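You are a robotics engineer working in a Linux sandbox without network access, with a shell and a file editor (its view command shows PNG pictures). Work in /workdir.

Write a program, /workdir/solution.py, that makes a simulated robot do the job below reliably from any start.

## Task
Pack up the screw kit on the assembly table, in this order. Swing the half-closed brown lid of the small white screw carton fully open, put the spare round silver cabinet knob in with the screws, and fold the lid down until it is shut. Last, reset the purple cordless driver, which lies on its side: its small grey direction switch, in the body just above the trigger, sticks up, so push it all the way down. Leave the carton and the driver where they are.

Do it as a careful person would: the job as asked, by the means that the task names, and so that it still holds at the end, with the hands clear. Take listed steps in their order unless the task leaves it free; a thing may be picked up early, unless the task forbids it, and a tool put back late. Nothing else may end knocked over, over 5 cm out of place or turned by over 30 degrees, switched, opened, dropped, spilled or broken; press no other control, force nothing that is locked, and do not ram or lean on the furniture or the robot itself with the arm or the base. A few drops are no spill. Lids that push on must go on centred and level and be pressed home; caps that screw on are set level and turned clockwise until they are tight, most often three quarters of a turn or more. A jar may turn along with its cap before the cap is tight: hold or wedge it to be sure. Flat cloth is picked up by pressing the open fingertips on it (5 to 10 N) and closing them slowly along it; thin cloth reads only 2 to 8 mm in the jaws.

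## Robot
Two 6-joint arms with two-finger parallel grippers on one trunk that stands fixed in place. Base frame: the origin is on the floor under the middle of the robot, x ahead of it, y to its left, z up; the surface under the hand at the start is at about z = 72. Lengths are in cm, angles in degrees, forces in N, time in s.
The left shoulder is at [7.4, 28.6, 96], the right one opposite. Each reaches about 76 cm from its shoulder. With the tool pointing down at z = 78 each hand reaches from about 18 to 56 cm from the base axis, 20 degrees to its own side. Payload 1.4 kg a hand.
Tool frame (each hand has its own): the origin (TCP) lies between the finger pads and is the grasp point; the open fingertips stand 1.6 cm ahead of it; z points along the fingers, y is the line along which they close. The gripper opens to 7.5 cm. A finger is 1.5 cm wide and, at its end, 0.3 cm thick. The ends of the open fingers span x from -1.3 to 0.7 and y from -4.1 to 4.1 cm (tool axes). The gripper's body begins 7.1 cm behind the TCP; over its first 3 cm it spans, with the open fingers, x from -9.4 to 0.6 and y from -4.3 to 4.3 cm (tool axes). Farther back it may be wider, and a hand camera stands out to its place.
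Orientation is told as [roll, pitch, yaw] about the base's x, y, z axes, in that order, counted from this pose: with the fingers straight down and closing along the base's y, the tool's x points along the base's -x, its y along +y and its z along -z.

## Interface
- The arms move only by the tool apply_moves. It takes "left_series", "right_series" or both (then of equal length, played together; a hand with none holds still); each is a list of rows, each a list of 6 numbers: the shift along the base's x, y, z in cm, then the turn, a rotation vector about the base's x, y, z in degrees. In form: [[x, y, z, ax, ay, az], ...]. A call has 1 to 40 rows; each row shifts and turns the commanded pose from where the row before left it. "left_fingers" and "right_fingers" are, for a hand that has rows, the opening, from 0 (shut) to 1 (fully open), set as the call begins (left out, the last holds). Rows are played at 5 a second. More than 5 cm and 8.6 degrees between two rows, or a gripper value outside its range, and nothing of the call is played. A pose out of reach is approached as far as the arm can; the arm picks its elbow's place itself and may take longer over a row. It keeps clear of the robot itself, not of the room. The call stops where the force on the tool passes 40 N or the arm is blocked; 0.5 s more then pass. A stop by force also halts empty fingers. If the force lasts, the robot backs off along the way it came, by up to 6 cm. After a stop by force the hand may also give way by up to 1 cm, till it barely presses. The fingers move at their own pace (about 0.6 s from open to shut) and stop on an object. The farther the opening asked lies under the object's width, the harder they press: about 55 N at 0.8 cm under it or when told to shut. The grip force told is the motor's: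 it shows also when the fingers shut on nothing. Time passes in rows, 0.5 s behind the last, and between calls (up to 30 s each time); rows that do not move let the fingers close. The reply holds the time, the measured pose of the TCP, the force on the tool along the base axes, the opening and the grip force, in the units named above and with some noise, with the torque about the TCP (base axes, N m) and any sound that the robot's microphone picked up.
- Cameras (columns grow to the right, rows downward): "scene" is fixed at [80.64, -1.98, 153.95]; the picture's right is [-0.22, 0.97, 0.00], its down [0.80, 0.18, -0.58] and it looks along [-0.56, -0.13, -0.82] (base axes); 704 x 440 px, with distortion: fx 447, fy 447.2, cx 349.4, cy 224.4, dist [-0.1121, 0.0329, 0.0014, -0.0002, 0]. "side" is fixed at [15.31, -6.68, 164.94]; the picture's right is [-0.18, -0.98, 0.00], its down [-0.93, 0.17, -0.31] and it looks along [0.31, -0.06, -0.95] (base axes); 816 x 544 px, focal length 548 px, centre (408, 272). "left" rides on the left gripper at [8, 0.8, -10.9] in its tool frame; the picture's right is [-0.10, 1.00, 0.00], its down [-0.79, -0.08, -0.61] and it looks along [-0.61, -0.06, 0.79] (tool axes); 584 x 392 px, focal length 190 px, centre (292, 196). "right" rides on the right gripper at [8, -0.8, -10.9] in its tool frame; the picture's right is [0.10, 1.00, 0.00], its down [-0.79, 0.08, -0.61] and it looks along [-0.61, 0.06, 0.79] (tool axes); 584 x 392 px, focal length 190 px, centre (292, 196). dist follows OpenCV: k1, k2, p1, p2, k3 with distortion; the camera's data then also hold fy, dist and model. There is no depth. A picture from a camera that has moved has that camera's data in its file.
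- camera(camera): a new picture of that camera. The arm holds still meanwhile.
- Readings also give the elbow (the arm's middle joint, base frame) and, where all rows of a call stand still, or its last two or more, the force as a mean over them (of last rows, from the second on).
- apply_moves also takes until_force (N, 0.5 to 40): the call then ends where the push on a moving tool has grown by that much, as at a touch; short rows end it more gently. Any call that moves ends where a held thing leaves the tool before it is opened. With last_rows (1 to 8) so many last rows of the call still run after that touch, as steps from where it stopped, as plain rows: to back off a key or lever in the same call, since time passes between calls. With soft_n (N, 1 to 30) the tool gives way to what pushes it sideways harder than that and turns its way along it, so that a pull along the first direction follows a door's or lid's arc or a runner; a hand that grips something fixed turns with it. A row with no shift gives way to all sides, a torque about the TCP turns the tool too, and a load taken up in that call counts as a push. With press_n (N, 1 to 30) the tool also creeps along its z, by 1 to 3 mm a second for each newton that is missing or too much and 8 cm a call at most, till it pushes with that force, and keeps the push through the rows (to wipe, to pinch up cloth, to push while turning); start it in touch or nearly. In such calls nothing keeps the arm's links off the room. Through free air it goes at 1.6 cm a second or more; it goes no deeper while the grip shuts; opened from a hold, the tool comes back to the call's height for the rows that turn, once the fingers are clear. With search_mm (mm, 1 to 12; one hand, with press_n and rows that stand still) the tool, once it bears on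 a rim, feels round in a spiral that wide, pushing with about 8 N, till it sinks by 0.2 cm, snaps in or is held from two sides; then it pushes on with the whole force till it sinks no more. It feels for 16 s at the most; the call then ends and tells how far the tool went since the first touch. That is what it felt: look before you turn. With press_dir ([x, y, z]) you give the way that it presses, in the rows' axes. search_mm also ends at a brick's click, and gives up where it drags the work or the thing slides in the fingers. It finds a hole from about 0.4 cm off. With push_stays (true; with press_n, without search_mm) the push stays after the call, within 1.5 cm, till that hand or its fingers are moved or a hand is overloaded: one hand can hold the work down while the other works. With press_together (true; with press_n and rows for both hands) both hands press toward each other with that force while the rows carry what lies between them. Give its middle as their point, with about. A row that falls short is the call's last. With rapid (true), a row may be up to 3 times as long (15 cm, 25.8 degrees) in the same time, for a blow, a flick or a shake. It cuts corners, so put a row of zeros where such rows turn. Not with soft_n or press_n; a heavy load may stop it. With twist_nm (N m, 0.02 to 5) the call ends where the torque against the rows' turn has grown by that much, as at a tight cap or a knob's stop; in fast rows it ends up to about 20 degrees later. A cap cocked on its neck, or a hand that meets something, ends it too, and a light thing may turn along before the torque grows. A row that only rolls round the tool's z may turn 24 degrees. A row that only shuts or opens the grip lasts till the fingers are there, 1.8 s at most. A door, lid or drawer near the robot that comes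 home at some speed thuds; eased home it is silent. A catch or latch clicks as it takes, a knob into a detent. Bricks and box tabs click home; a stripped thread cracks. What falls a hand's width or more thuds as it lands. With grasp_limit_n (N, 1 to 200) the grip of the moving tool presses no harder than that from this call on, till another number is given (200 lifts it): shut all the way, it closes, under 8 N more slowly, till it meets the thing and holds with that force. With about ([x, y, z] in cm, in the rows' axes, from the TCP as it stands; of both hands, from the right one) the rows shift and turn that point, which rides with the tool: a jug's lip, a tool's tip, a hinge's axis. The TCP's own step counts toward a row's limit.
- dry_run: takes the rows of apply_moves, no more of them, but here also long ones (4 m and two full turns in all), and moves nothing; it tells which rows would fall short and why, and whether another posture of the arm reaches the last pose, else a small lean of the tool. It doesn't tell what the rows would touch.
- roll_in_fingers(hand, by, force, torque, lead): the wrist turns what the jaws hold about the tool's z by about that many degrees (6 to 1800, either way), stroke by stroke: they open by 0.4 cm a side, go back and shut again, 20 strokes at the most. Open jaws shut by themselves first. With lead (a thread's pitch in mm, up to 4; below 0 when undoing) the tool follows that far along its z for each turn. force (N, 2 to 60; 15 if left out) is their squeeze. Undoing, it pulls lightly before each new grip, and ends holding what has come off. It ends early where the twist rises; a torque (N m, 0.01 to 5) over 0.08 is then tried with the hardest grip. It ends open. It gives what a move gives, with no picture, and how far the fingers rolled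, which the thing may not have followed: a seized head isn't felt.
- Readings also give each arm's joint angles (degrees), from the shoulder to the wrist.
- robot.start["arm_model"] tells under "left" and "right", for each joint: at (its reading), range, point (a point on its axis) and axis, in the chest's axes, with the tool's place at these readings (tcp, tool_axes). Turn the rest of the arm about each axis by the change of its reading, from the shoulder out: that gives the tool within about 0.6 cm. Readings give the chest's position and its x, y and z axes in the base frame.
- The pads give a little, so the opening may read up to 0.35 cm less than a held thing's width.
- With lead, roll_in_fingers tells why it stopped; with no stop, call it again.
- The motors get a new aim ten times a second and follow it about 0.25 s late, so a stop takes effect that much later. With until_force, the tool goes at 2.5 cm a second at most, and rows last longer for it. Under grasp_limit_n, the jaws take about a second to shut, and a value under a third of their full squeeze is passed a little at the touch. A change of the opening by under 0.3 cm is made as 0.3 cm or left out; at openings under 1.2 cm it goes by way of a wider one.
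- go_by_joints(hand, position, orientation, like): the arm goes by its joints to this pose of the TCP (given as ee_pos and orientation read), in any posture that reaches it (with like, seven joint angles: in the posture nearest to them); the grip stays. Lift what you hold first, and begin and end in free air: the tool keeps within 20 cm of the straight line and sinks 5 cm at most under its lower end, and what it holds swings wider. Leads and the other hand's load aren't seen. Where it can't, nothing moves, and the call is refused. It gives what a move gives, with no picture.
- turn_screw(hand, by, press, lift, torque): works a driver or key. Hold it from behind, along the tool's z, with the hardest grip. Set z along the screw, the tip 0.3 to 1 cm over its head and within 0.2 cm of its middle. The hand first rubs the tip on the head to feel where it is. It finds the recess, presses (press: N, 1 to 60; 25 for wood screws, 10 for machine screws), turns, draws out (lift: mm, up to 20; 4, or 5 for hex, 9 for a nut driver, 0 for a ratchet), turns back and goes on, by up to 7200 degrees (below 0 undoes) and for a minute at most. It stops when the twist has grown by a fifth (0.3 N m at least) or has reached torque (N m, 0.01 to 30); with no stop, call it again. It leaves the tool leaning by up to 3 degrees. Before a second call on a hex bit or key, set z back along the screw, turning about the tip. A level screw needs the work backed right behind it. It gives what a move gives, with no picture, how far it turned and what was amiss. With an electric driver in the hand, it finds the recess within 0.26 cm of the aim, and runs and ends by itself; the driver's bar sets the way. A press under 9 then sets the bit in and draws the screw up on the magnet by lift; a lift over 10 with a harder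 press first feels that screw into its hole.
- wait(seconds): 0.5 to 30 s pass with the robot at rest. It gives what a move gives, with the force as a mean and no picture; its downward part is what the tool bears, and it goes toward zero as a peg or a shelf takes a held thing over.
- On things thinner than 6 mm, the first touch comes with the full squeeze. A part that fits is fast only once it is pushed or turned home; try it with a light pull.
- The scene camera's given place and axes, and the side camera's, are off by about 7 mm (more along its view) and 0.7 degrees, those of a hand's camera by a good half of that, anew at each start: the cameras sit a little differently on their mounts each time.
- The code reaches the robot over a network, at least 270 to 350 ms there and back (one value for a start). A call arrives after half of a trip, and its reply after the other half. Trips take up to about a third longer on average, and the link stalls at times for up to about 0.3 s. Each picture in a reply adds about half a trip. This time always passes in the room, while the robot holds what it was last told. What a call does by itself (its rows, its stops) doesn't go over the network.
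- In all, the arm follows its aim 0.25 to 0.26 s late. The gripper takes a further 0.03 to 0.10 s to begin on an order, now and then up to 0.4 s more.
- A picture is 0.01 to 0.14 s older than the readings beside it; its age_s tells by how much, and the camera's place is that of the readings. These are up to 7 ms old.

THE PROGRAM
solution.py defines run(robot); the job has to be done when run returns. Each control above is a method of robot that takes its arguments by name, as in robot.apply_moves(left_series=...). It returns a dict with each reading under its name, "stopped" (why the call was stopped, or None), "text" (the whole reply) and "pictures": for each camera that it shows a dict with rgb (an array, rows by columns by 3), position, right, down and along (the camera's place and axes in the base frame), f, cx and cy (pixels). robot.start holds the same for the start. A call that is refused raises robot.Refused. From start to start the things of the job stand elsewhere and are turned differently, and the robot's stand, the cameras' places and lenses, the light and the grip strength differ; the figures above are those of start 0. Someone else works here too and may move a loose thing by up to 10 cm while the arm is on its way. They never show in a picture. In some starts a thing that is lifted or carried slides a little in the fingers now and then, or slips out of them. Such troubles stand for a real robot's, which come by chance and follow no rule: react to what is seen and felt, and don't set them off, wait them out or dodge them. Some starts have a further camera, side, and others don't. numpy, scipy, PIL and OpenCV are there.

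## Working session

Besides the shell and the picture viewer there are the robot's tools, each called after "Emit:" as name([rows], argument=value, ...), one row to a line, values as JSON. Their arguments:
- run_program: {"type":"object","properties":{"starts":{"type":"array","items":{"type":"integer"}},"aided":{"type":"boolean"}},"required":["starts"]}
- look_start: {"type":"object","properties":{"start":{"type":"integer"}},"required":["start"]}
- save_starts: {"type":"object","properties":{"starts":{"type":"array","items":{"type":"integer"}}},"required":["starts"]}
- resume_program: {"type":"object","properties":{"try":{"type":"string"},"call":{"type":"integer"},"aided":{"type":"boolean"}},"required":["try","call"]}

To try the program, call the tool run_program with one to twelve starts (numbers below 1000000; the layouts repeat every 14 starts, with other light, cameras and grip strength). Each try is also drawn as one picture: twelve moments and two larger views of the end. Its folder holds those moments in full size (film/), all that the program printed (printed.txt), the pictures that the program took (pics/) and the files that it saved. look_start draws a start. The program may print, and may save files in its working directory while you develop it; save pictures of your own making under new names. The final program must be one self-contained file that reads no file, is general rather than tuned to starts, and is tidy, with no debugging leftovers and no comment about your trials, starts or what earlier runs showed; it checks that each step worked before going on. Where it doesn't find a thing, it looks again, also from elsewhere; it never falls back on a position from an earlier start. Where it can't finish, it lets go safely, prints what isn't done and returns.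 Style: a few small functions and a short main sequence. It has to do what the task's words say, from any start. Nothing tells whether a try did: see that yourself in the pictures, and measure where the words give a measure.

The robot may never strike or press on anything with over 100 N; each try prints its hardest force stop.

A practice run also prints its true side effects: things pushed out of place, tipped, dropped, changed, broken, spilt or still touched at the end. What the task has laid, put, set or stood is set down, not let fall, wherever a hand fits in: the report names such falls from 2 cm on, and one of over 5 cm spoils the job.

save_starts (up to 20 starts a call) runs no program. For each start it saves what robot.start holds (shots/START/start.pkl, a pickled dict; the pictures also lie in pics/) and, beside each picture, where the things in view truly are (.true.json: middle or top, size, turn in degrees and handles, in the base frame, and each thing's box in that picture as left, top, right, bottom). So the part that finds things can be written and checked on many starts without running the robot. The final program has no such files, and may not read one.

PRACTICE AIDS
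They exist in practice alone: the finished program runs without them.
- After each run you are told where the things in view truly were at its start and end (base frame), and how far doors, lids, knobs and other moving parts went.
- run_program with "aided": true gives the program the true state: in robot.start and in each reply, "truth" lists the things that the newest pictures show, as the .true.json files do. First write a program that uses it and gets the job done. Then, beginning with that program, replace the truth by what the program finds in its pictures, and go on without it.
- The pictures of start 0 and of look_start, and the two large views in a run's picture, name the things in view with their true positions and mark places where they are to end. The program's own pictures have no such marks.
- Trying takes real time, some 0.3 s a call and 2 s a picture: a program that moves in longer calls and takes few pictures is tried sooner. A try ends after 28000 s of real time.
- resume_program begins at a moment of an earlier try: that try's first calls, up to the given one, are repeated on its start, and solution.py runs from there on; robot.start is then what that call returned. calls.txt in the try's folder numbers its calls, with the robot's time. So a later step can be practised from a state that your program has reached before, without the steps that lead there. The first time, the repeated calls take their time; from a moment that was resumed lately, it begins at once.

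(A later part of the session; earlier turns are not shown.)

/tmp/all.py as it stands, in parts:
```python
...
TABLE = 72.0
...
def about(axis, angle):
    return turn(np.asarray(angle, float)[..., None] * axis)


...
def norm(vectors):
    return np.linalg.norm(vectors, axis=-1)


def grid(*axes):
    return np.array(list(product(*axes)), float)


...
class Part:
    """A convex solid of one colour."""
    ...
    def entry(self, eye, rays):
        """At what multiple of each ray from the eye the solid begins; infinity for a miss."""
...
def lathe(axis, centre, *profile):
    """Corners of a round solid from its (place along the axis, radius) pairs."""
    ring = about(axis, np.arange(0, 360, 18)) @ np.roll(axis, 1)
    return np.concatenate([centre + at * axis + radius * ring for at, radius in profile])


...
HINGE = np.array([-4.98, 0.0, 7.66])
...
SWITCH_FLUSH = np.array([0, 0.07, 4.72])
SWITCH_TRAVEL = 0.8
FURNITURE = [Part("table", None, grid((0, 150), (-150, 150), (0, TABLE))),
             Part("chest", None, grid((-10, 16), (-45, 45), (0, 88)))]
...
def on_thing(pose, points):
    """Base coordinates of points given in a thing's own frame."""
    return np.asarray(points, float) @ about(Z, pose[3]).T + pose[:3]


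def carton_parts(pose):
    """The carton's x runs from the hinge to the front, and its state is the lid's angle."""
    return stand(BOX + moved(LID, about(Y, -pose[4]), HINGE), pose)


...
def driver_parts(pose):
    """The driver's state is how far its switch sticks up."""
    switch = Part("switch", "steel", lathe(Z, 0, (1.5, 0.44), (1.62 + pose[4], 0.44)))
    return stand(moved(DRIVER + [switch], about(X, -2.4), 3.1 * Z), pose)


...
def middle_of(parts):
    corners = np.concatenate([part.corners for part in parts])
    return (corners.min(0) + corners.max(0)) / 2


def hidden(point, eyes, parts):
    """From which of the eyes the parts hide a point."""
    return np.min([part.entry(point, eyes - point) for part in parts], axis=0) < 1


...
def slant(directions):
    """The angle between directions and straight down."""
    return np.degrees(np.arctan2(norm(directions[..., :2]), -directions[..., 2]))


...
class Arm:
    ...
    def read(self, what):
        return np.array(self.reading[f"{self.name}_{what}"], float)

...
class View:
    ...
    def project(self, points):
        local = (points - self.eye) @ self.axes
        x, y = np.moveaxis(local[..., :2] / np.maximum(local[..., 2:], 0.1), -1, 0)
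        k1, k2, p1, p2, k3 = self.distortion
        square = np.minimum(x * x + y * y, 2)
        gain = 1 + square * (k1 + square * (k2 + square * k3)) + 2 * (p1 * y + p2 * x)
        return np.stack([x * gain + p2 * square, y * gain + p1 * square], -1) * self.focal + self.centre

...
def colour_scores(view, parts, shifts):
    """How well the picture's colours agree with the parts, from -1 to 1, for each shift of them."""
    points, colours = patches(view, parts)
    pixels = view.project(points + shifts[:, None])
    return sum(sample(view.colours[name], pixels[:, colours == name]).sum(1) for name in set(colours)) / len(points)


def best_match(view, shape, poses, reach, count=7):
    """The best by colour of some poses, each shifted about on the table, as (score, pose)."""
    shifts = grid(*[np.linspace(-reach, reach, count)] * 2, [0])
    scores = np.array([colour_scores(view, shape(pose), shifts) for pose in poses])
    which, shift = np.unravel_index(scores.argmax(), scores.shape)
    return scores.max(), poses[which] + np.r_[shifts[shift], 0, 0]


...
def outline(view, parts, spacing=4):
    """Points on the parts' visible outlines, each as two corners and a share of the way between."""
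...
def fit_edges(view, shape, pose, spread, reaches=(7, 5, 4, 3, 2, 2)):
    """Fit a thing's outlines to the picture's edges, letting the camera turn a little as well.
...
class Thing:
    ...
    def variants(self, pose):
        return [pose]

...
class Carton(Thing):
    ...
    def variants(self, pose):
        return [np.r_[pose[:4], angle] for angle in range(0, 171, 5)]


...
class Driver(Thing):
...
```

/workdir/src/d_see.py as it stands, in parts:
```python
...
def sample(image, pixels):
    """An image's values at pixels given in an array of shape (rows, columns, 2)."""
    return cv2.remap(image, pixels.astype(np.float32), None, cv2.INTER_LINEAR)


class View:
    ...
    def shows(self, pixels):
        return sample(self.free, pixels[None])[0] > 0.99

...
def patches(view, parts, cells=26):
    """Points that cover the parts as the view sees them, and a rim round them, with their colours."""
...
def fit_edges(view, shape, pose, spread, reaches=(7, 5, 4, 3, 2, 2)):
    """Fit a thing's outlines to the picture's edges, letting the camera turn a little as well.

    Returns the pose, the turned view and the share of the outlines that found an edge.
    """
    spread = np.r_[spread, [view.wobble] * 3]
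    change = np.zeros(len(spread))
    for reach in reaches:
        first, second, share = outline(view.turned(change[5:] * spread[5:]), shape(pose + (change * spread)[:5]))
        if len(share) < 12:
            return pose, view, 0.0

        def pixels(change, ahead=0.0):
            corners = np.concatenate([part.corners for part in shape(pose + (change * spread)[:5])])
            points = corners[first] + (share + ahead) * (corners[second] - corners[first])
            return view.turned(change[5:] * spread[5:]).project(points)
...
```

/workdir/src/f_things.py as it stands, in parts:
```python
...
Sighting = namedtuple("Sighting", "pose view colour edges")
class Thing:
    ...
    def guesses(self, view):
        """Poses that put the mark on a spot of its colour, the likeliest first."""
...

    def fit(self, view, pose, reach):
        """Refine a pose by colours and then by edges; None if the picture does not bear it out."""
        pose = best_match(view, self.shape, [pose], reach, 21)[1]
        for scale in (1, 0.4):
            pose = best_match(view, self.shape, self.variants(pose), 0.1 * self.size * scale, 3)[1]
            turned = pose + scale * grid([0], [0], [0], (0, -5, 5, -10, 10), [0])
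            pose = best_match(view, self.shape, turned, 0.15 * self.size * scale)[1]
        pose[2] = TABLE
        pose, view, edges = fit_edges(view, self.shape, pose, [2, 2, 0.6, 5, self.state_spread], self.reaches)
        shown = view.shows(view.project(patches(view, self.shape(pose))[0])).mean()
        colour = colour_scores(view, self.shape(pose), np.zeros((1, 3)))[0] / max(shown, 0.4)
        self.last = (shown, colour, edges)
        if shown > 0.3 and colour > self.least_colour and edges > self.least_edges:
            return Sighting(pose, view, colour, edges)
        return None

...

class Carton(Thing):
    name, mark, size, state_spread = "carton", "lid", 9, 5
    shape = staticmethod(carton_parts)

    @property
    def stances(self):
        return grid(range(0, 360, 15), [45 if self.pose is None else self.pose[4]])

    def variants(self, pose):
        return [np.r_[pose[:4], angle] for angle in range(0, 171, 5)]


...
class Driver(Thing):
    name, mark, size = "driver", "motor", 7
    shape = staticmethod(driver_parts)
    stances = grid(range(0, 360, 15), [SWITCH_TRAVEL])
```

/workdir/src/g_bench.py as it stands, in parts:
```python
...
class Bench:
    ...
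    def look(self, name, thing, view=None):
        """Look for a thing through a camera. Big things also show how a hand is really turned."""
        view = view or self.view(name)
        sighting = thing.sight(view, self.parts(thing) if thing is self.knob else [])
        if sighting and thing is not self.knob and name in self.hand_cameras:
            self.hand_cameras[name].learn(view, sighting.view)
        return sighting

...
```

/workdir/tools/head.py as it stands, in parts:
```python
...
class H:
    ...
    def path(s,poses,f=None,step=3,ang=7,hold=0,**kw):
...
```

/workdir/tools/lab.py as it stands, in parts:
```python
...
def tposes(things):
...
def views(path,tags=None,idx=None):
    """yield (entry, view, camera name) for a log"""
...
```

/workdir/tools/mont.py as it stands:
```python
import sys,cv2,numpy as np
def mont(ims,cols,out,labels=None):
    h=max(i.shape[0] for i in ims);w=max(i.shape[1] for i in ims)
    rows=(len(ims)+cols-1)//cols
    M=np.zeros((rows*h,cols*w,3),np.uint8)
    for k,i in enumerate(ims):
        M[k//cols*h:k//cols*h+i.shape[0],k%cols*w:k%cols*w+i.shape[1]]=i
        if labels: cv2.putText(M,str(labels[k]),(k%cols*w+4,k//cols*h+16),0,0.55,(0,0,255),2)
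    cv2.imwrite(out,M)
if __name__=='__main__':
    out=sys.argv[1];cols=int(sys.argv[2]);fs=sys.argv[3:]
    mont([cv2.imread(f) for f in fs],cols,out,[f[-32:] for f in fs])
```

Emit:
run_program(starts=[7,13,15,16], aided=true)

```text
start 7: the program ran to its end; ended at 52 s after 21 calls; force stops 0; side effects: none; picture: runs/011_start7/film.png
truly, at the start (base frame, cm): carton lid middle [42.7, -10.4, 83.1], turned to 39.8 degrees (shut 0.0, open 170.0); cabinet knob middle [55.2, -8.5, 73.3], turned 69.0 degrees; open screw carton middle [43.1, -9.7, 75.7], turned -119.0 degrees; cordless driver direction switch middle [62.2, -21.0, 75.5], slid to 0.8 (shut 0.0, open 0.8); carcass screw middle [42.6, -11.0, 72.8], turned -121.0 degrees; carcass screw middle [38.8, -8.4, 72.8], turned -112.0 degrees; carcass screw middle [41.7, -7.8, 72.8], turned -113.0 degrees; carcass screw middle [45.3, -9.9, 72.8], turned -117.0 degrees; carcass screw middle [47.5, -10.6, 72.8], turned -112.0 degrees; battery pack middle [59.0, -34.8, 75.7], turned -18.0 degrees; cordless driver middle [63.4, -24.2, 75.2], turned -18.0 degrees; cordless driver trigger middle [64.4, -23.4, 75.1], slid to -0.0 (shut 0.0, open 0.8); battery release button middle [64.5, -36.8, 75.7], turned to -0.0 degrees (shut 0.0, open 10.0)
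truly, at the end (base frame, cm): carton lid middle [42.7, -10.4, 83.1], turned to 39.8 degrees (shut 0.0, open 170.0); cabinet knob middle [55.2, -8.5, 73.3], turned 69.0 degrees; open screw carton middle [43.1, -9.7, 75.7], turned -119.0 degrees; cordless driver direction switch middle [62.2, -21.1, 74.7], slid to -0.0 (shut 0.0, open 0.8); cordless driver middle [63.4, -24.2, 75.2], turned -18.0 degrees; cordless driver trigger middle [64.4, -23.4, 75.1], slid to -0.0 (shut 0.0, open 0.8); battery pack middle [59.0, -34.8, 75.7], turned -18.0 degrees; cordless driver chuck middle [74.5, -21.5, 74.9], turned to -0.0 degrees (shut 0.0, open 360.0); battery release button middle [64.5, -36.8, 75.7], turned to -0.0 degrees (shut 0.0, open 10.0); carcass screw middle [47.5, -10.6, 72.8], turned -112.0 degrees; carcass screw middle [45.3, -9.9, 72.8], turned -117.0 degrees; carcass screw middle [42.6, -11.0, 72.8], turned -121.0 degrees; carcass screw middle [41.7, -7.8, 72.8], turned -113.0 degrees; carcass screw middle [38.8, -8.4, 72.8], turned -112.0 degrees; driver bit middle [72.5, 7.5, 72.3], turned 138.0 degrees; tape measure middle [75.9, 16.1, 73.7], turned 130.0 degrees
truly, parts that move: carton lid turns from 0 (shut) to 170 (open) degrees: 39.8 at the start, 39.8 to 39.8 on the way, 39.8 at the end; cordless driver direction switch slides from 0 (shut) to 8 (open) mm: 8 at the start, -0 to 8 on the way, -0 at the end; cordless driver trigger slides from 0 (shut) to 8 (open) mm: -0 at the start, -0 to -0 on the way, -0 at the end; battery release button turns from 0 (shut) to 10 (open) degrees: -0 at the start, -0 to -0 on the way, -0 at the end; cordless driver chuck turns from 0 (shut) to 360 (open) degrees: -0 at the start, -0 to -0 on the way, -0 at the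 end
  #1 scene carton [44.4 -9.6 72.4 61.9 39.9] c0.68 e0.92 err [1.3 0.1 0.4 0.9 0.1]
  #1 scene driver [ 63.7 -19.4  72.4 342.7   0.8] c0.77 e0.93 err [ 1.5  1.6  0.4  0.7 -0. ]
  #1 scene knob [56.5 -7.4 72.  -4.1  0. ] c0.65 e0.84 err [ 1.3  1.1  0.  -4.1  0. ]
  #2 right driver [ 62.4 -20.8  72.4 342.9   0.8] c0.87 e0.83 err [ 0.2  0.2  0.4  0.9 -0. ]
  #3 right driver NOT SEEN [0.7  0.35 0.34]
  #4 right driver [ 62.6 -21.   72.4 342.6   0.8] c0.82 e0.88 err [ 0.4  0.   0.4  0.6 -0. ]
[ 0.   -0.09  3.71] [ 0.17 -0.02  2.96] [0.17 0.02 2.25] [-0.22 -0.13  1.37] [0.18 0.11 1.38] [0.15 0.07 0.91]
force 8 after [ 0.15  0.07 -0.04] F [ 5.  1. 10.] dip/bank [ 0.11 -0.17] turned 0.5
  #5 right driver [ 62.4 -20.7  72.4 342.9   0.8] c0.64 e0.89 err [0.2 0.4 0.4 0.9 0.8]
   switch [ 62.2 -21.1  72.  -18.   -0. ]

start 13: the program ran to its end; ended at 50 s after 21 calls; force stops 0; side effects: none; picture: runs/011_start13/film.png
truly, at the start (base frame, cm): carton lid middle [35.6, 1.6, 83.1], turned to 39.8 degrees (shut 0.0, open 170.0); cabinet knob middle [58.8, 6.2, 73.3], turned -127.0 degrees; open screw carton middle [35.1, 1.0, 75.7], turned 53.0 degrees; cordless driver direction switch middle [62.2, -21.0, 75.5], slid to 0.8 (shut 0.0, open 0.8); carcass screw middle [30.9, 2.5, 72.8], turned 59.0 degrees; carcass screw middle [32.9, 1.6, 72.8], turned 55.0 degrees; carcass screw middle [35.8, 2.2, 72.8], turned 51.0 degrees; carcass screw middle [36.2, -1.0, 72.8], turned 59.0 degrees; carcass screw middle [39.1, -0.9, 72.8], turned 60.0 degrees; cordless driver middle [63.5, -24.2, 75.2], turned -18.0 degrees; battery pack middle [59.0, -34.7, 75.7], turned -18.0 degrees; cordless driver trigger middle [64.4, -23.3, 75.1], slid to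 -0.0 (shut 0.0, open 0.8)
truly, at the end (base frame, cm): carton lid middle [35.6, 1.6, 83.1], turned to 39.8 degrees (shut 0.0, open 170.0); cabinet knob middle [58.8, 6.2, 73.3], turned -127.0 degrees; open screw carton middle [35.1, 1.0, 75.7], turned 53.0 degrees; cordless driver direction switch middle [62.2, -21.0, 74.7], slid to -0.0 (shut 0.0, open 0.8); cordless driver middle [63.5, -24.2, 75.2], turned -18.0 degrees; cordless driver trigger middle [64.4, -23.3, 75.1], slid to -0.0 (shut 0.0, open 0.8); battery pack middle [59.0, -34.7, 75.7], turned -18.0 degrees; battery release button middle [64.5, -36.7, 75.7], turned to -0.0 degrees (shut 0.0, open 10.0); cordless driver chuck middle [74.5, -21.5, 74.9], turned to -0.0 degrees (shut 0.0, open 360.0); carcass screw middle [36.2, -1.0, 72.8], turned 59.0 degrees; driver bit middle [72.5, 7.5, 72.3], turned 138.0 degrees; carcass screw middle [32.9, 1.6, 72.8], turned 55.0 degrees; carcass screw middle [30.9, 2.5, 72.8], turned 59.0 degrees; tape measure middle [75.9, 16.1, 73.7], turned 130.0 degrees
truly, parts that move: carton lid turns from 0 (shut) to 170 (open) degrees: 39.8 at the start, 39.8 to 39.8 on the way, 39.8 at the end; cordless driver direction switch slides from 0 (shut) to 8 (open) mm: 8 at the start, -0 to 8 on the way, -0 at the end; cordless driver trigger slides from 0 (shut) to 8 (open) mm: -0 at the start, -0 to -0 on the way, -0 at the end; battery release button turns from 0 (shut) to 10 (open) degrees: -0 at the start, -0 to -0 on the way, -0 at the end; cordless driver chuck turns from 0 (shut) to 360 (open) degrees: -0 at the start, -0 to -0 on the way, -0 at the end
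  #1 scene carton [ 34.4   2.4  71.9 232.7  39.5] c0.54 e0.90 err [-0.7  1.4 -0.1 -0.3 -0.3]
  #1 scene driver [ 61.2 -20.1  71.8 341.6   0.8] c0.86 e0.92 err [-1.   0.9 -0.2 -0.4 -0. ]
  #1 scene knob [58.4  6.8 72.  -0.3 -0. ] c0.72 e0.90 err [-0.4  0.6 -0.  -0.3 -0. ]
  #2 right driver [ 62.5 -20.9  72.2 340.5   0.8] c0.83 e0.86 err [ 0.3  0.1  0.2 -1.5  0. ]
  #3 right driver [ 62.2 -20.8  72.2 341.3   0.8] c0.63 e0.88 err [ 0.   0.2  0.2 -0.7 -0. ]
  #4 right driver [ 62.5 -21.2  72.2 340.5   0.8] c0.82 e0.84 err [ 0.3 -0.2  0.2 -1.5 -0. ]
[0.21 0.24 3.72] [-0.32 -0.1   1.8 ] [-0.16 -0.08  1.84] [ 0.06 -0.06  1.41] [ 0.   -0.07  1.1 ] [ 0.17 -0.05  1.14]
force 8 after [ 0.51  0.08 -0.01] F [6. 1. 9.] dip/bank [ 0.11 -0.22] turned 1.6
  #5 right driver [ 62.3 -20.8  72.2 341.8   0.8] c0.61 e0.86 err [ 0.1  0.2  0.2 -0.2  0.8]
   switch [ 62.2 -21.   72.  -18.   -0. ]

start 15: the program ran to its end; ended at 56 s after 22 calls; force stops 0; side effects: none; picture: runs/011_start15/film.png
truly, at the start (base frame, cm): carton lid middle [51.9, 4.5, 83.1], turned to 39.8 degrees (shut 0.0, open 170.0); cabinet knob middle [69.2, -0.9, 73.3], turned -121.0 degrees; open screw carton middle [51.8, 3.7, 75.7], turned 80.0 degrees; cordless driver direction switch middle [67.2, -16.0, 75.5], slid to 0.8 (shut 0.0, open 0.8); carcass screw middle [47.4, 3.1, 72.8], turned 87.0 degrees; carcass screw middle [49.6, 3.2, 72.8], turned 82.0 degrees; carcass screw middle [51.8, 5.1, 72.8], turned 78.0 degrees; battery pack middle [64.0, -29.7, 75.7], turned -18.0 degrees
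truly, at the end (base frame, cm): carton lid middle [51.9, 4.5, 83.1], turned to 39.8 degrees (shut 0.0, open 170.0); cabinet knob middle [69.2, -0.9, 73.3], turned -121.0 degrees; open screw carton middle [51.8, 3.7, 75.7], turned 80.0 degrees; cordless driver direction switch middle [67.2, -16.0, 74.7], slid to -0.0 (shut 0.0, open 0.8); cordless driver middle [68.5, -19.2, 75.2], turned -18.0 degrees; cordless driver trigger middle [69.5, -18.3, 75.1], slid to -0.0 (shut 0.0, open 0.8); battery pack middle [64.0, -29.7, 75.7], turned -18.0 degrees; battery release button middle [69.5, -31.7, 75.7], turned to -0.0 degrees (shut 0.0, open 10.0); cordless driver chuck middle [79.6, -16.5, 74.9], turned to -0.0 degrees (shut 0.0, open 360.0); carcass screw middle [49.6, 3.2, 72.8], turned 82.0 degrees; carcass screw middle [51.8, 5.1, 72.8], turned 78.0 degrees; carcass screw middle [47.4, 3.1, 72.8], turned 87.0 degrees; driver bit middle [77.5, 12.5, 72.3], turned 138.0 degrees; tape measure middle [80.9, 21.1, 73.7], turned 130.0 degrees
truly, parts that move: carton lid turns from 0 (shut) to 170 (open) degrees: 39.8 at the start, 39.8 to 39.8 on the way, 39.8 at the end; cordless driver direction switch slides from 0 (shut) to 8 (open) mm: 8 at the start, 0 to 8 on the way, -0 at the end; cordless driver trigger slides from 0 (shut) to 8 (open) mm: -0 at the start, -0 to -0 on the way, -0 at the end; battery release button turns from 0 (shut) to 10 (open) degrees: -0 at the start, -0 to -0 on the way, -0 at the end; cordless driver chuck turns from 0 (shut) to 360 (open) degrees: -0 at the start, -0 to -0 on the way, -0 at the end
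  #1 scene carton [ 51.6   5.4  71.6 259.9  39.6] c0.66 e0.95 err [-0.2  1.7 -0.4 -0.1 -0.2]
  #1 scene driver [ 66.6 -15.   71.5 341.5   0.8] c0.81 e0.83 err [-0.6  1.  -0.5 -0.5 -0. ]
  #1 scene knob [69.5  0.2 71.9  2.1 -0. ] c0.70 e0.85 err [ 0.3  1.1 -0.1  2.1 -0. ]
  #2 right driver [ 68.  -16.   72.3 340.9   0.8] c0.82 e0.62 err [ 0.8  0.   0.3 -1.1  0. ]
  #3 right driver [ 67.  -15.7  72.2 341.1   0.8] c0.71 e0.82 err [-0.2  0.3  0.2 -0.9 -0. ]
  #4 right driver [ 67.4 -16.   72.2 340.9   0.8] c0.73 e0.79 err [ 0.2  0.   0.2 -1.1 -0. ]
[0.13 0.24 4.6 ] [0.1  0.06 2.95] [-0.09 -0.04  1.89] [0.08 0.04 1.97] [-0.02  0.03  1.09] [-0.05 -0.03  0.59]
force 8 after [ 0.95  0.56 -0.19] F [-2. -1.  8.] dip/bank [ 0.05 -0.47] turned 2.3
  #5 right driver [ 67.1 -15.7  72.2 341.2   0.8] c0.69 e0.83 err [-0.1  0.3  0.2 -0.8  0.8]
   switch [ 67.2 -16.   72.  -18.   -0. ]

start 16: the program ran to its end; ended at 54 s after 22 calls; force stops 0; side effects: none; picture: runs/011_start16/film.png
truly, at the start (base frame, cm): carton lid middle [39.0, 1.0, 83.1], turned to 39.8 degrees (shut 0.0, open 170.0); cabinet knob middle [60.0, 14.6, 73.3], turned 123.0 degrees; open screw carton middle [38.8, 1.8, 75.7], turned -76.0 degrees; cordless driver direction switch middle [62.2, -16.0, 75.5], slid to 0.8 (shut 0.0, open 0.8); carcass screw middle [36.5, 2.3, 72.8], turned -70.0 degrees; carcass screw middle [34.8, -0.1, 72.8], turned -69.0 degrees; carcass screw middle [40.6, 3.1, 72.8], turned -74.0 degrees; carcass screw middle [39.3, 0.6, 72.8], turned -78.0 degrees; carcass screw middle [42.6, 4.1, 72.8], turned -70.0 degrees; battery pack middle [59.0, -29.7, 75.7], turned -18.0 degrees; cordless driver middle [63.5, -19.2, 75.2], turned -18.0 degrees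; cordless driver trigger middle [64.4, -18.3, 75.1], slid to -0.0 (shut 0.0, open 0.8)
truly, at the end (base frame, cm): carton lid middle [39.0, 1.0, 83.1], turned to 39.8 degrees (shut 0.0, open 170.0); cabinet knob middle [60.0, 14.6, 73.3], turned 123.0 degrees; open screw carton middle [38.8, 1.8, 75.7], turned -76.0 degrees; cordless driver direction switch middle [62.2, -16.0, 74.7], slid to -0.0 (shut 0.0, open 0.8); cordless driver middle [63.5, -19.2, 75.2], turned -18.0 degrees; cordless driver trigger middle [64.4, -18.3, 75.1], slid to -0.0 (shut 0.0, open 0.8); battery pack middle [59.0, -29.7, 75.7], turned -18.0 degrees; cordless driver chuck middle [74.5, -16.5, 74.9], turned to -0.0 degrees (shut 0.0, open 360.0); battery release button middle [64.5, -31.7, 75.7], turned to -0.0 degrees (shut 0.0, open 10.0); carcass screw middle [39.3, 0.6, 72.8], turned -78.0 degrees; carcass screw middle [42.6, 4.1, 72.8], turned -70.0 degrees; carcass screw middle [40.6, 3.1, 72.8], turned -74.0 degrees; carcass screw middle [36.5, 2.3, 72.8], turned -70.0 degrees; carcass screw middle [34.8, -0.1, 72.8], turned -69.0 degrees; driver bit middle [72.5, 12.5, 72.3], turned 138.0 degrees; tape measure middle [75.9, 21.1, 73.7], turned 130.0 degrees
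truly, parts that move: carton lid turns from 0 (shut) to 170 (open) degrees: 39.8 at the start, 39.8 to 39.8 on the way, 39.8 at the end; cordless driver direction switch slides from 0 (shut) to 8 (open) mm: 8 at the start, -0 to 8 on the way, -0 at the end; cordless driver trigger slides from 0 (shut) to 8 (open) mm: -0 at the start, -0 to -0 on the way, -0 at the end; battery release button turns from 0 (shut) to 10 (open) degrees: -0 at the start, -0 to -0 on the way, -0 at the end; cordless driver chuck turns from 0 (shut) to 360 (open) degrees: -0 at the start, -0 to -0 on the way, -0 at the end
  #1 scene carton [ 38.    1.9  72.1 104.1  40.7] c0.59 e0.96 err [-0.8  0.1  0.1  0.1  0.9]
  #1 scene driver [ 61.5 -15.7  72.4 342.3   0.8] c0.84 e0.89 err [-0.7  0.3  0.4  0.3 -0. ]
  #1 scene knob [58.6 14.7 72.  -4.  -0. ] c0.73 e0.89 err [-1.4  0.1  0.  -4.  -0. ]
  #2 right driver [ 62.6 -16.2  71.7 339.5   0.8] c0.89 e0.87 err [ 0.4 -0.2 -0.3 -2.5 -0. ]
  #3 right driver NOT SEEN [0.42 0.2  0.25]
  #4 right driver [ 62.6 -16.5  71.8 339.3   0.8] c0.85 e0.77 err [ 0.4 -0.5 -0.2 -2.7 -0. ]
[-0.12 -0.06  3.51] [0.16 0.12 2.92] [ 0.01 -0.01  1.93] [ 0.07 -0.06  1.63] [-0.02 -0.06  0.94] [0.07 0.02 0.82]
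force 8 after [ 0.79  0.56 -0.12] F [-2. -0.  9.] dip/bank [ 0.07 -0.36] turned 2.5
  #5 right driver [ 62.2 -16.1  71.8 339.8   0.8] c0.72 e0.85 err [-0.  -0.1 -0.2 -2.2  0.8]
   switch [ 62.2 -16.   72.  -18.   -0. ]
```

```bash
cd /workdir && cat > /tmp/sw2.py <<'E'
import sys;sys.path.insert(0,'/workdir/tools')
from lab import *
ims=[];lab=[]
for n,idx in ((7,(3,5)),(13,(3,)),(15,(3,)),(16,(3,5))):
  for e,v,name in views(f'/workdir/runs/011_start{n}/log.pkl',idx=idx):
    im=np.ascontiguousarray(v.rgb[...,::-1])
    parts=driver_parts(e['known']['driver'])
    a,b,s=outline(v,parts,4);c=np.concatenate([p.corners for p in parts])
    for p in v.project(c[a]+s*(c[b]-c[a])): cv2.circle(im,tuple(p.round().astype(int)),0,(255,0,0),-1)
    ims.append(im[:300,90:490]);lab.append(f"{n}:{e['i']}")
mont(ims,3,'/workdir/view/a.png',lab)
E
python3 /tmp/sw2.py
```

```text
(no output)
```

View /workdir/view/a.png

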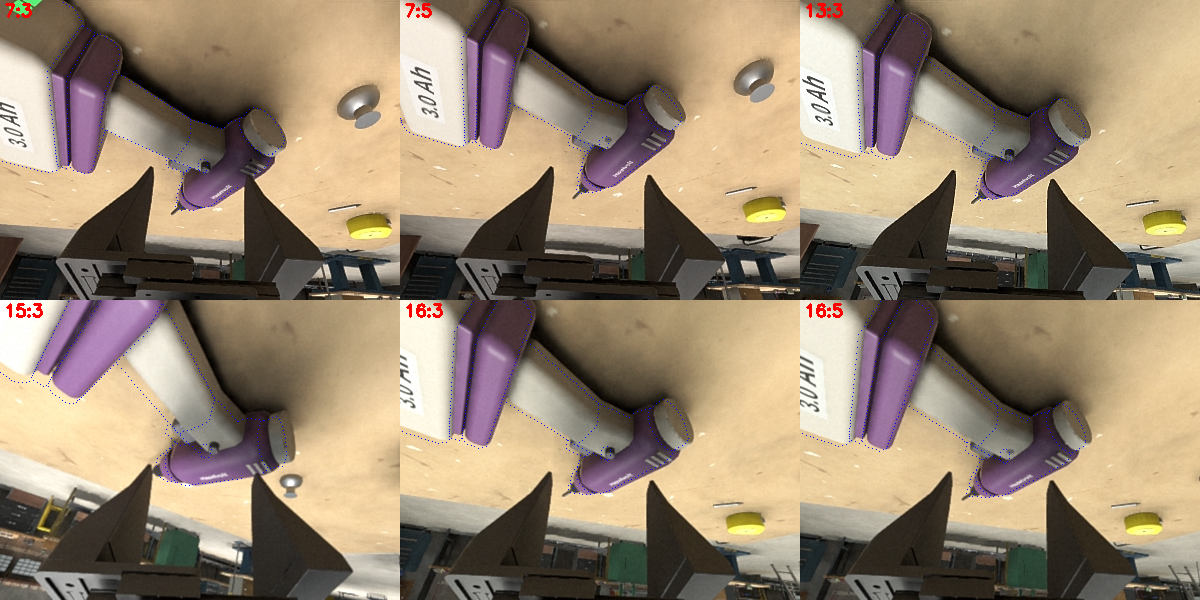

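```bash
cd /workdir && cat > /tmp/sw3.py <<'E'
import sys;sys.path.insert(0,'/workdir/tools')
from lab import *
ims=[];lab=[]
for n,idx in ((7,(3,5)),(16,(3,5))):
  for e,view,name in views(f'/workdir/runs/011_start{n}/log.pkl',idx=idx):
    self=Driver();pose=e['known']['driver'].copy();p0=pose.copy()
    print(n,e['i'],'prior',colour_scores(view,self.shape(pose),np.zeros((1,3))), 'direct',fit_edges(view, self.shape, pose, [2, 2, 0.6, 5, self.state_spread], self.reaches)[::2])
    s,pose = best_match(view, self.shape, [pose], 3, 21);print('  ',s,pose-p0)
    for scale in (1, 0.4):
        pose = best_match(view, self.shape, self.variants(pose), 0.1 * self.size * scale, 3)[1]
        turned = pose + scale * grid([0], [0], [0], (0, -5, 5, -10, 10), [0])
        s,pose = best_match(view, self.shape, turned, 0.15 * self.size * scale);print('  ',s,pose-p0)
    ims.append(np.dstack([(view.colours[c]*127+127).astype(np.uint8) for c in ('purple','white','table')])[:300,90:490])
mont(ims,2,'/workdir/view/a.png')
E
python3 /tmp/sw3.py
```

```text
7 3 prior [0.42] direct (array([ 62.43, -20.59,  72.52, 342.96,   0.8 ]), np.float64(0.839334854652321))
   0.42982084 [0.3 0.  0.  0.  0. ]
   0.4376384 [ 1.35 -0.35  0.    0.    0.  ]
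   0.43109137 [ 1.21 -0.21  0.    4.    0.  ]
7 5 prior [0.54] direct (array([ 62.38, -20.65,  72.44, 343.13,   0.8 ]), np.float64(0.8972431298193287))
   0.5874606 [0.  0.3 0.  0.  0. ]
   0.5929958 [0.35 0.3  0.   0.   0.  ]
   0.5878756 [ 0.35  0.02  0.   -2.    0.  ]
16 3 prior [0.49] direct (array([ 62.23, -16.06,  71.87, 339.84,   0.8 ]), np.float64(0.8576335598727352))
   0.55422103 [0.  0.3 0.  0.  0. ]
   0.559352 [ 0.35 -0.05  0.    0.    0.  ]
   0.5539211 [ 0.63 -0.05  0.    0.    0.  ]
16 5 prior [0.51] direct (array([ 62.16, -16.08,  71.77, 339.8 ,   0.8 ]), np.float64(0.8448770295639958))
   0.5675267 [-0.3  0.3  0.   0.   0. ]
   0.58649987 [-0.3  0.3  0.   0.   0. ]
   0.59578556 [-0.16  0.3   0.    0.    0.  ]
```

```bash
cd /workdir && python3 - <<'E'
p='src/f_things.py';s=open(p).read()
a=s.index('    def fit(self, view, pose, reach):');b=s.index('class Carton(Thing):')
s=s[:a]+'''    def refine(self, view, pose, reach):
        """Shift and turn a pose until its colours agree best with the picture."""
        pose = best_match(view, self.shape, [pose], reach, 21)[1]
        for scale in (1, 0.4):
            pose = best_match(view, self.shape, self.variants(pose), 0.1 * self.size * scale, 3)[1]
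            turned = pose + scale * grid([0], [0], [0], (0, -5, 5, -10, 10), [0])
            pose = best_match(view, self.shape, turned, 0.15 * self.size * scale)[1]
        return pose

    def fit(self, view, pose, others):
        """Fit a pose to the edges; None if the picture does not bear it out, or other parts hide it."""
        pose, view, edges = fit_edges(view, self.shape, pose, [2, 2, 0.6, 5, self.state_spread], self.reaches)
        parts = self.shape(pose)
        shown = view.shows(view.project(patches(view, parts)[0])).mean()
        colour = colour_scores(view, parts, np.zeros((1, 3)))[0] / max(shown, 0.4)
        self.last = (shown, colour, edges)
        if shown < 0.3 or colour < self.least_colour or edges < self.least_edges:
            return None
        return None if hidden(middle_of(parts), view.eye[None], others)[0] else Sighting(pose, view, colour, edges)

    def sight(self, view, others):
        """Find the thing where it was last seen, or else anywhere in the view."""
        def best(poses):
            sightings = [self.fit(view, pose, others) for pose in poses]
            return max(filter(None, sightings), key=lambda one: one.colour + one.edges, default=None)

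        sighting = self.pose is not None and best([self.pose, self.refine(view, self.pose, 3.0)])
        sighting = sighting or best(self.refine(view, pose, 0.3 * self.size) for pose in self.guesses(view))
        if sighting:
            self.pose = sighting.pose
        return sighting


'''+s[b:]
s=s.replace('''    stances = grid(range(0, 360, 15), [SWITCH_TRAVEL])
''','''    stances = grid(range(0, 360, 15), [SWITCH_TRAVEL])

    def switch_height(self, view):
        """How far the switch sticks up, told by how much of its dark side shows under its grey top."""
        foot, heights, scores = on_thing(self.pose, SWITCH_FLUSH), np.arange(0, 0.75, 0.1), []
        across = np.linalg.svd([foot - view.eye])[2][1:]
        for height in heights:
            plane = foot + height / 2 * Z + grid(*[np.linspace(-1, 1, 51)] * 2).reshape(51, 51, 2) @ across
            side, top = (Part("switch", None, lathe(Z, foot, (low, 0.44), (height + 0.01, 0.44))) for low in (0, height))
            side, top = (np.isfinite(part.entry(view.eye, plane - view.eye)) for part in (side, top))
            model = cv2.GaussianBlur(np.float32(0.8 * top - side), (0, 0), 1.8)[8:-8, 8:-8]
            picture = sample(view.shades[..., 0], view.project(plane))
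            scores.append(cv2.matchTemplate(picture, model, cv2.TM_CCOEFF_NORMED).max())
        self.scores = np.array(scores)
        return heights[np.argmax(scores)]
''')
open(p,'w').write(s)
p='src/d_see.py';s=open(p).read()
s=s.replace('''    change = np.zeros(len(spread))
''','''    change = np.eye(8)[2] * (pose[2] - TABLE) / spread
    pose = np.r_[pose[:2], TABLE, pose[3:]]
''')
open(p,'w').write(s)
p='src/g_bench.py';s=open(p).read()
s=s.replace("thing.sight(view, self.parts(thing) if thing is self.knob else [])","thing.sight(view, self.parts(thing) if thing is self.knob else FURNITURE)")
open(p,'w').write(s)
E
cat > /tmp/sw.py <<'E'
import sys;sys.path.insert(0,'/workdir/tools')
from lab import *
import glob
for path in sorted(glob.glob('/workdir/runs/01[01]_*/log.pkl'))+['/workdir/runs/009_start0/log.pkl']:
  for e,v,name in views(path):
    if name!='right' or e['known']['driver'] is None:continue
    T=tposes(e['truth'])
    d=Driver();d.pose=e['known']['driver'].copy()
    s=d.sight(v,FURNITURE)
    if not s: print(path[14:25],e['i'],'none');continue
    ray=s.pose[:3]+5*Z-s.view.eye
    if norm(ray)>23:continue
    h=d.switch_height(s.view)
    t=T.get('driver',[np.nan]*5)[4]
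    print(path[14:25],e['i'],e['tag'][:4],f'true {t:.2f} est {h:.1f}',d.scores,f"sl{slant(ray):.0f} d{norm(ray):.0f} c{s.colour:.2f} e{s.edges:.2f}")
E
python3 /tmp/sw.py | sort -k5,5n -k3,3
```

```text
010_start19 5 none
010_start19 7 none
010_start19 9 none
010_start0/ 5 obli true -0.00 est 0.5 [0.49 0.58 0.63 0.65 0.67 0.67 0.67 0.64] sl55 d21 c0.72 e0.76
010_start1/ 7 obli true -0.00 est 0.0 [0.82 0.45 0.35 0.33 0.32 0.32 0.33 0.35] sl54 d20 c0.62 e0.85
010_start10 5 obli true -0.00 est 0.4 [0.41 0.53 0.57 0.6  0.61 0.6  0.59 0.56] sl56 d20 c0.75 e0.74
010_start12 5 obli true -0.00 est 0.4 [0.45 0.54 0.6  0.63 0.63 0.62 0.6  0.56] sl57 d20 c0.79 e0.71
011_start13 5 obli true -0.00 est 0.0 [0.58 0.37 0.32 0.3  0.28 0.27 0.26 0.25] sl49 d19 c0.59 e0.73
011_start15 5 obli true -0.00 est 0.0 [0.54 0.31 0.23 0.21 0.2  0.19 0.19 0.2 ] sl49 d19 c0.70 e0.83
011_start16 5 obli true -0.00 est 0.0 [0.54 0.3  0.22 0.18 0.18 0.19 0.19 0.21] sl50 d19 c0.72 e0.86
011_start7/ 5 obli true -0.00 est 0.0 [0.61 0.42 0.36 0.34 0.33 0.32 0.32 0.32] sl44 d20 c0.65 e0.89
010_start1/ 6 find true 0.07 est 0.0 [0.94 0.93 0.89 0.85 0.83 0.82 0.82 0.83] sl34 d19 c0.84 e0.77
010_start1/ 5 obli true 0.07 est 0.0 [0.88 0.87 0.84 0.82 0.81 0.79 0.77 0.76] sl51 d20 c0.65 e0.83
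010_start7/ 10 find true 0.20 est 0.2 [0.8  0.88 0.91 0.89 0.87 0.86 0.85 0.84] sl29 d21 c0.82 e0.87
010_start7/ 11 obli true 0.20 est 0.7 [0.4  0.55 0.55 0.57 0.57 0.59 0.61 0.62] sl57 d19 c0.63 e0.80
010_start7/ 9 obli true 0.20 est 0.6 [0.42 0.57 0.58 0.59 0.59 0.6  0.6  0.6 ] sl58 d20 c0.56 e0.78
009_start0/ 13 find true 0.41 est 0.5 [0.78 0.84 0.91 0.93 0.94 0.94 0.93 0.93] sl25 d19 c0.88 e0.84
010_start7/ 8 find true 0.49 est 0.7 [0.53 0.58 0.73 0.81 0.85 0.87 0.88 0.88] sl23 d19 c0.89 e0.87
010_start7/ 7 obli true 0.49 est 0.3 [0.78 0.86 0.89 0.9  0.9  0.88 0.84 0.8 ] sl57 d20 c0.60 e0.81
010_start19 8 find true 0.53 est 0.4 [0.67 0.8  0.88 0.9  0.91 0.91 0.9  0.89] sl34 d19 c0.90 e0.80
010_start7/ 6 find true 0.61 est 0.5 [0.64 0.73 0.83 0.88 0.88 0.9  0.89 0.88] sl30 d20 c0.84 e0.88
010_start7/ 5 obli true 0.61 est 0.5 [0.81 0.86 0.88 0.9  0.92 0.92 0.9  0.88] sl55 d20 c0.63 e0.80
010_start19 6 find true 0.77 est 0.7 [0.78 0.8  0.85 0.89 0.91 0.93 0.94 0.95] sl33 d19 c0.91 e0.79
009_start0/ 3 find true 0.80 est 0.6 [0.8  0.78 0.86 0.9  0.91 0.93 0.94 0.94] sl27 d20 c0.88 e0.81
010_start0/ 4 find true 0.80 est 0.6 [0.84 0.87 0.92 0.94 0.95 0.96 0.98 0.97] sl35 d17 c0.87 e0.71
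010_start1/ 4 find true 0.80 est 0.6 [0.83 0.86 0.89 0.91 0.93 0.95 0.96 0.96] sl36 d18 c0.86 e0.78
010_start10 4 find true 0.80 est 0.7 [0.81 0.85 0.9  0.92 0.94 0.95 0.96 0.96] sl31 d19 c0.88 e0.73
010_start12 4 find true 0.80 est 0.7 [0.77 0.8  0.85 0.88 0.91 0.93 0.94 0.95] sl34 d18 c0.86 e0.83
010_start19 4 find true 0.80 est 0.7 [0.84 0.85 0.87 0.89 0.92 0.94 0.95 0.96] sl37 d18 c0.90 e0.80
010_start7/ 4 find true 0.80 est 0.5 [0.77 0.77 0.85 0.89 0.91 0.94 0.93 0.93] sl33 d19 c0.82 e0.82
011_start13 4 find true 0.80 est 0.6 [0.81 0.86 0.9  0.93 0.95 0.96 0.97 0.96] sl35 d19 c0.80 e0.73
011_start15 4 find true 0.80 est 0.6 [0.86 0.88 0.9  0.93 0.94 0.96 0.96 0.96] sl38 d17 c0.72 e0.79
011_start16 4 find true 0.80 est 0.5 [0.77 0.81 0.88 0.91 0.94 0.94 0.94 0.93] sl34 d19 c0.85 e0.77
011_start7/ 4 find true 0.80 est 0.7 [0.78 0.79 0.87 0.9  0.92 0.94 0.95 0.95] sl30 d20 c0.82 e0.89
010_start0/ 3 obli true 0.80 est 0.6 [0.9  0.88 0.88 0.9  0.92 0.94 0.94 0.93] sl56 d20 c0.80 e0.74
010_start1/ 3 obli true 0.80 est 0.6 [0.9  0.88 0.85 0.86 0.88 0.91 0.92 0.91] sl52 d20 c0.68 e0.83
010_start10 3 obli true 0.80 est 0.6 [0.9  0.88 0.87 0.89 0.93 0.95 0.96 0.96] sl55 d20 c0.76 e0.79
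010_start12 3 obli true 0.80 est 0.7 [0.89 0.89 0.86 0.88 0.91 0.94 0.96 0.97] sl57 d20 c0.79 e0.77
010_start19 3 obli true 0.80 est 0.7 [0.91 0.89 0.85 0.86 0.89 0.91 0.92 0.92] sl51 d20 c0.55 e0.76
010_start7/ 3 obli true 0.80 est 0.7 [0.89 0.88 0.86 0.87 0.91 0.94 0.96 0.96] sl55 d21 c0.64 e0.80
011_start13 3 obli true 0.80 est 0.0 [0.82 0.8  0.75 0.74 0.76 0.77 0.79 0.78] sl49 d19 c0.63 e0.87
011_start15 3 obli true 0.80 est 0.0 [0.89 0.85 0.83 0.84 0.86 0.88 0.88 0.86] sl51 d18 c0.71 e0.84
011_start16 3 obli true 0.80 est 0.0 [0.87 0.81 0.78 0.79 0.8  0.82 0.82 0.79] sl51 d19 c0.68 e0.86
011_start7/ 3 obli true 0.80 est 0.7 [0.81 0.79 0.75 0.75 0.76 0.78 0.8  0.81] sl51 d19 c0.50 e0.84
```

```bash
cd /workdir && cat > /tmp/in.py <<'E'
import sys;sys.path.insert(0,'/workdir/tools')
from lab import *
ims=[];lab=[]
for path in ['runs/008_start0','runs/007_start1','runs/007_start3','runs/007_start6','runs/007_start8']:
  for e,v,name in views('/workdir/'+path+'/log.pkl'):
    T=tposes(e['truth'])
    if 'carton' not in T or not T['carton'][4]>100:continue
    if name in('scene','side') and 'knob' not in T:continue
    c=T['carton'];mid=c[:3]+Z
    if hidden(mid,v.eye[None],carton_parts(c)[:4])[0] or not v.shows(v.project(mid[None]))[0]:continue
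    uv=v.project(mid);k=v.focal[0]/norm(mid-v.eye);h=7.5*k;s=240/2/h
    M=np.array([[s,0,120-s*uv[0]],[0,s,120-s*uv[1]]])
    ims.append(cv2.warpAffine(np.ascontiguousarray(v.rgb[...,::-1]),M,(240,240),flags=cv2.INTER_CUBIC));lab.append(f"{path[5:]} {e['i']} {name[:2]} {slant(mid-v.eye):.0f}")
print(len(ims))
mont(ims[:20],5,'/workdir/view/a.png',lab)
E
python3 /tmp/in.py
```

```text
Traceback (most recent call last):
  File "/tmp/in.py", line 5, in <module>
    for e,v,name in views('/workdir/'+path+'/log.pkl'):
                    ~~~~~^^^^^^^^^^^^^^^^^^^^^^^^^^^^^
  File "/workdir/tools/lab.py", line 37, in views
    L=pickle.load(open(path,'rb'));s=L[0];cams={};ref={}
                  ~~~~^^^^^^^^^^^
FileNotFoundError: [Errno 2] No such file or directory: '/workdir/runs/007_start1/log.pkl'
```

```bash
cd /workdir && ls runs/*/log.pkl; sed -i "s#for path in \[.*\]:#for path in [p[9:-8] for p in sorted(glob.glob('/workdir/runs/00[678]*/log.pkl'))]:#" /tmp/in.py && python3 /tmp/in.py
```

```text
runs/002_start0/log.pkl
runs/003_start0/log.pkl
runs/004_start0/log.pkl
runs/005_start0/log.pkl
runs/006_start0/log.pkl
runs/007_start3/log.pkl
runs/007_start8/log.pkl
runs/008_start0/log.pkl
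runs/009_start0/log.pkl
runs/010_start0/log.pkl
runs/010_start1/log.pkl
runs/010_start10/log.pkl
runs/010_start12/log.pkl
runs/010_start19/log.pkl
runs/010_start7/log.pkl
runs/011_start13/log.pkl
runs/011_start15/log.pkl
runs/011_start16/log.pkl
runs/011_start7/log.pkl
27
```

View /workdir/view/a.png

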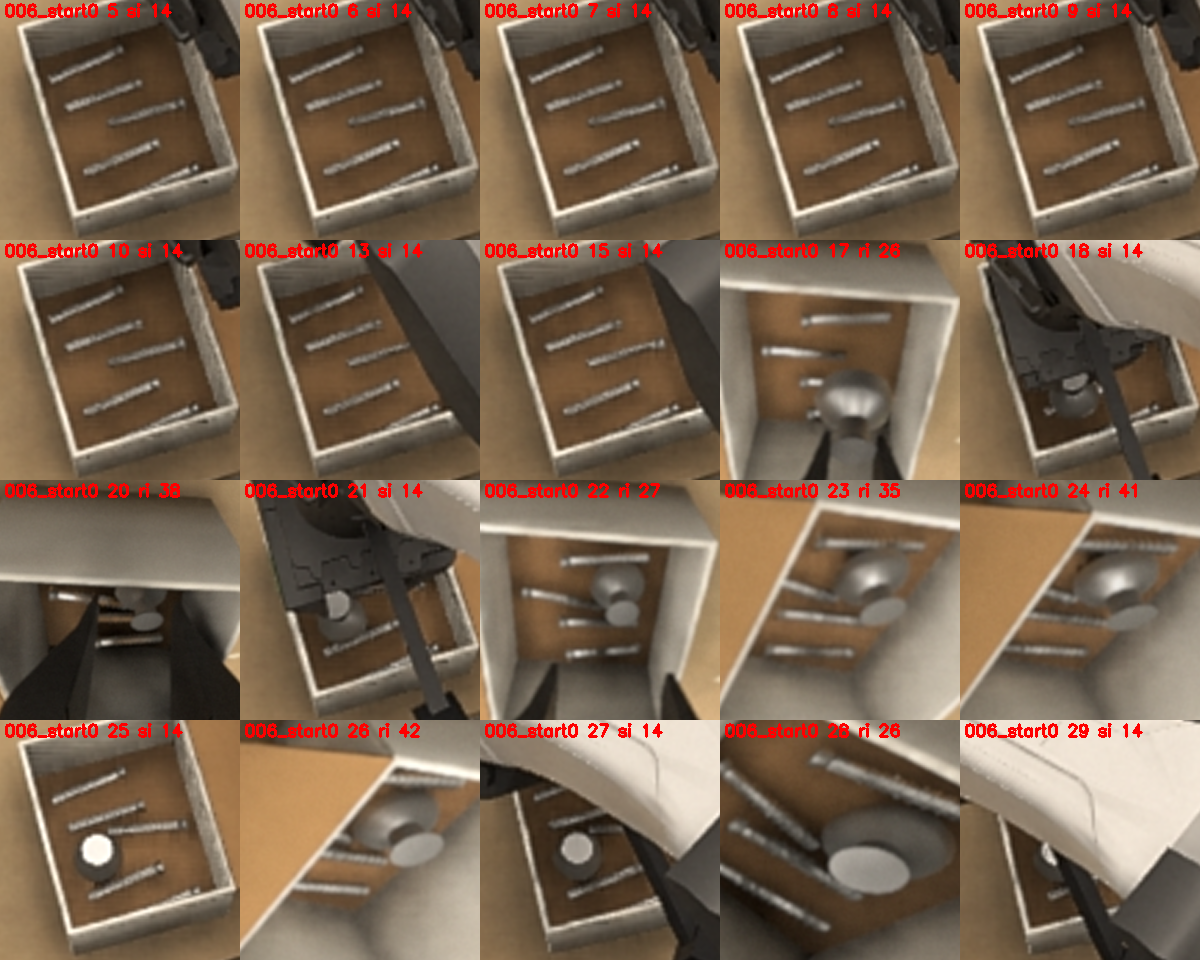

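```bash
cd /workdir && cat > /tmp/lid.py <<'E'
import sys;sys.path.insert(0,'/workdir/tools')
from lab import *
for path in sys.argv[1:]:
  for e,v,name in views(path):
    T=tposes(e['truth'])
    if 'carton' not in T or 'known' not in e or e['known']['carton'] is None or name in('scene','side') or e['tag'] in('pick_knob','reset_switch'):continue
    c=Carton();c.pose=e['known']['carton'].copy();p0=c.pose[4]
    t=time.time();s=c.sight(v,FURNITURE)
    if not s:print(path[5:16],e['i'],e['tag'],'none');continue
    d=s.pose-T['carton'];d[3]=(d[3]+180)%360-180
    ray=(s.view.eye-on_thing(s.pose,HINGE))@about(Z,s.pose[3])
    print(path[5:16],e['i'],e['tag'][:5],f"prior {p0:.0f} true {T['carton'][4]:.1f} err",d.round(1),f"c{s.colour:.2f} e{s.edges:.2f} eye",ray.round(0),f'{time.time()-t:.1f}s')
E
python3 /tmp/lid.py runs/008_start0/log.pkl runs/007_start3/log.pkl runs/007_start8/log.pkl
```

```text
008_start0/ 2 sweep prior 41 true 39.8 err [ 0.3 -0.9 -0.5  0.  -2.4] c0.77 e0.92 eye [-7. -1. 25.] 0.3s
008_start0/ 3 sweep prior 170 true 170.0 err [ 0.2 -0.6 -0.3 -0.5 -0.6] c0.64 e0.75 eye [-13.  -1.  23.] 0.3s
008_start0/ 5 pack_ prior 171 true 170.0 err [ 0.5 -0.4 -0.4 -0.5  2.5] c0.65 e0.74 eye [-5. -3. 17.] 0.2s
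008_start0/ 6 pack_ prior 173 true 170.0 err [ 0.1 -0.9 -0.4  0.  -1.7] c0.68 e0.83 eye [-13.  -0.  23.] 0.2s
008_start0/ 7 raise prior 168 true 170.0 err [-0.1 -0.7 -0.4  0.1 -2.9] c0.77 e0.85 eye [ 2. 14. 23.] 0.2s
008_start0/ 8 raise prior 130 true 130.9 err [ 0.7 -1.4 -0.7  0.8 23.5] c0.68 e0.76 eye [ 8. 14. 25.] 0.2s
008_start0/ 9 sweep prior 131 true 130.9 err [-0.1  0.5 -0.3  0.   3.7] c0.75 e0.80 eye [-13.   8.  25.] 0.2s
008_start0/ 10 sweep prior 0 true -0.0 err [-0.1 -0.4 -0.2  0.3 -1.7] c0.85 e0.84 eye [-7.  8. 20.] 0.2s
```

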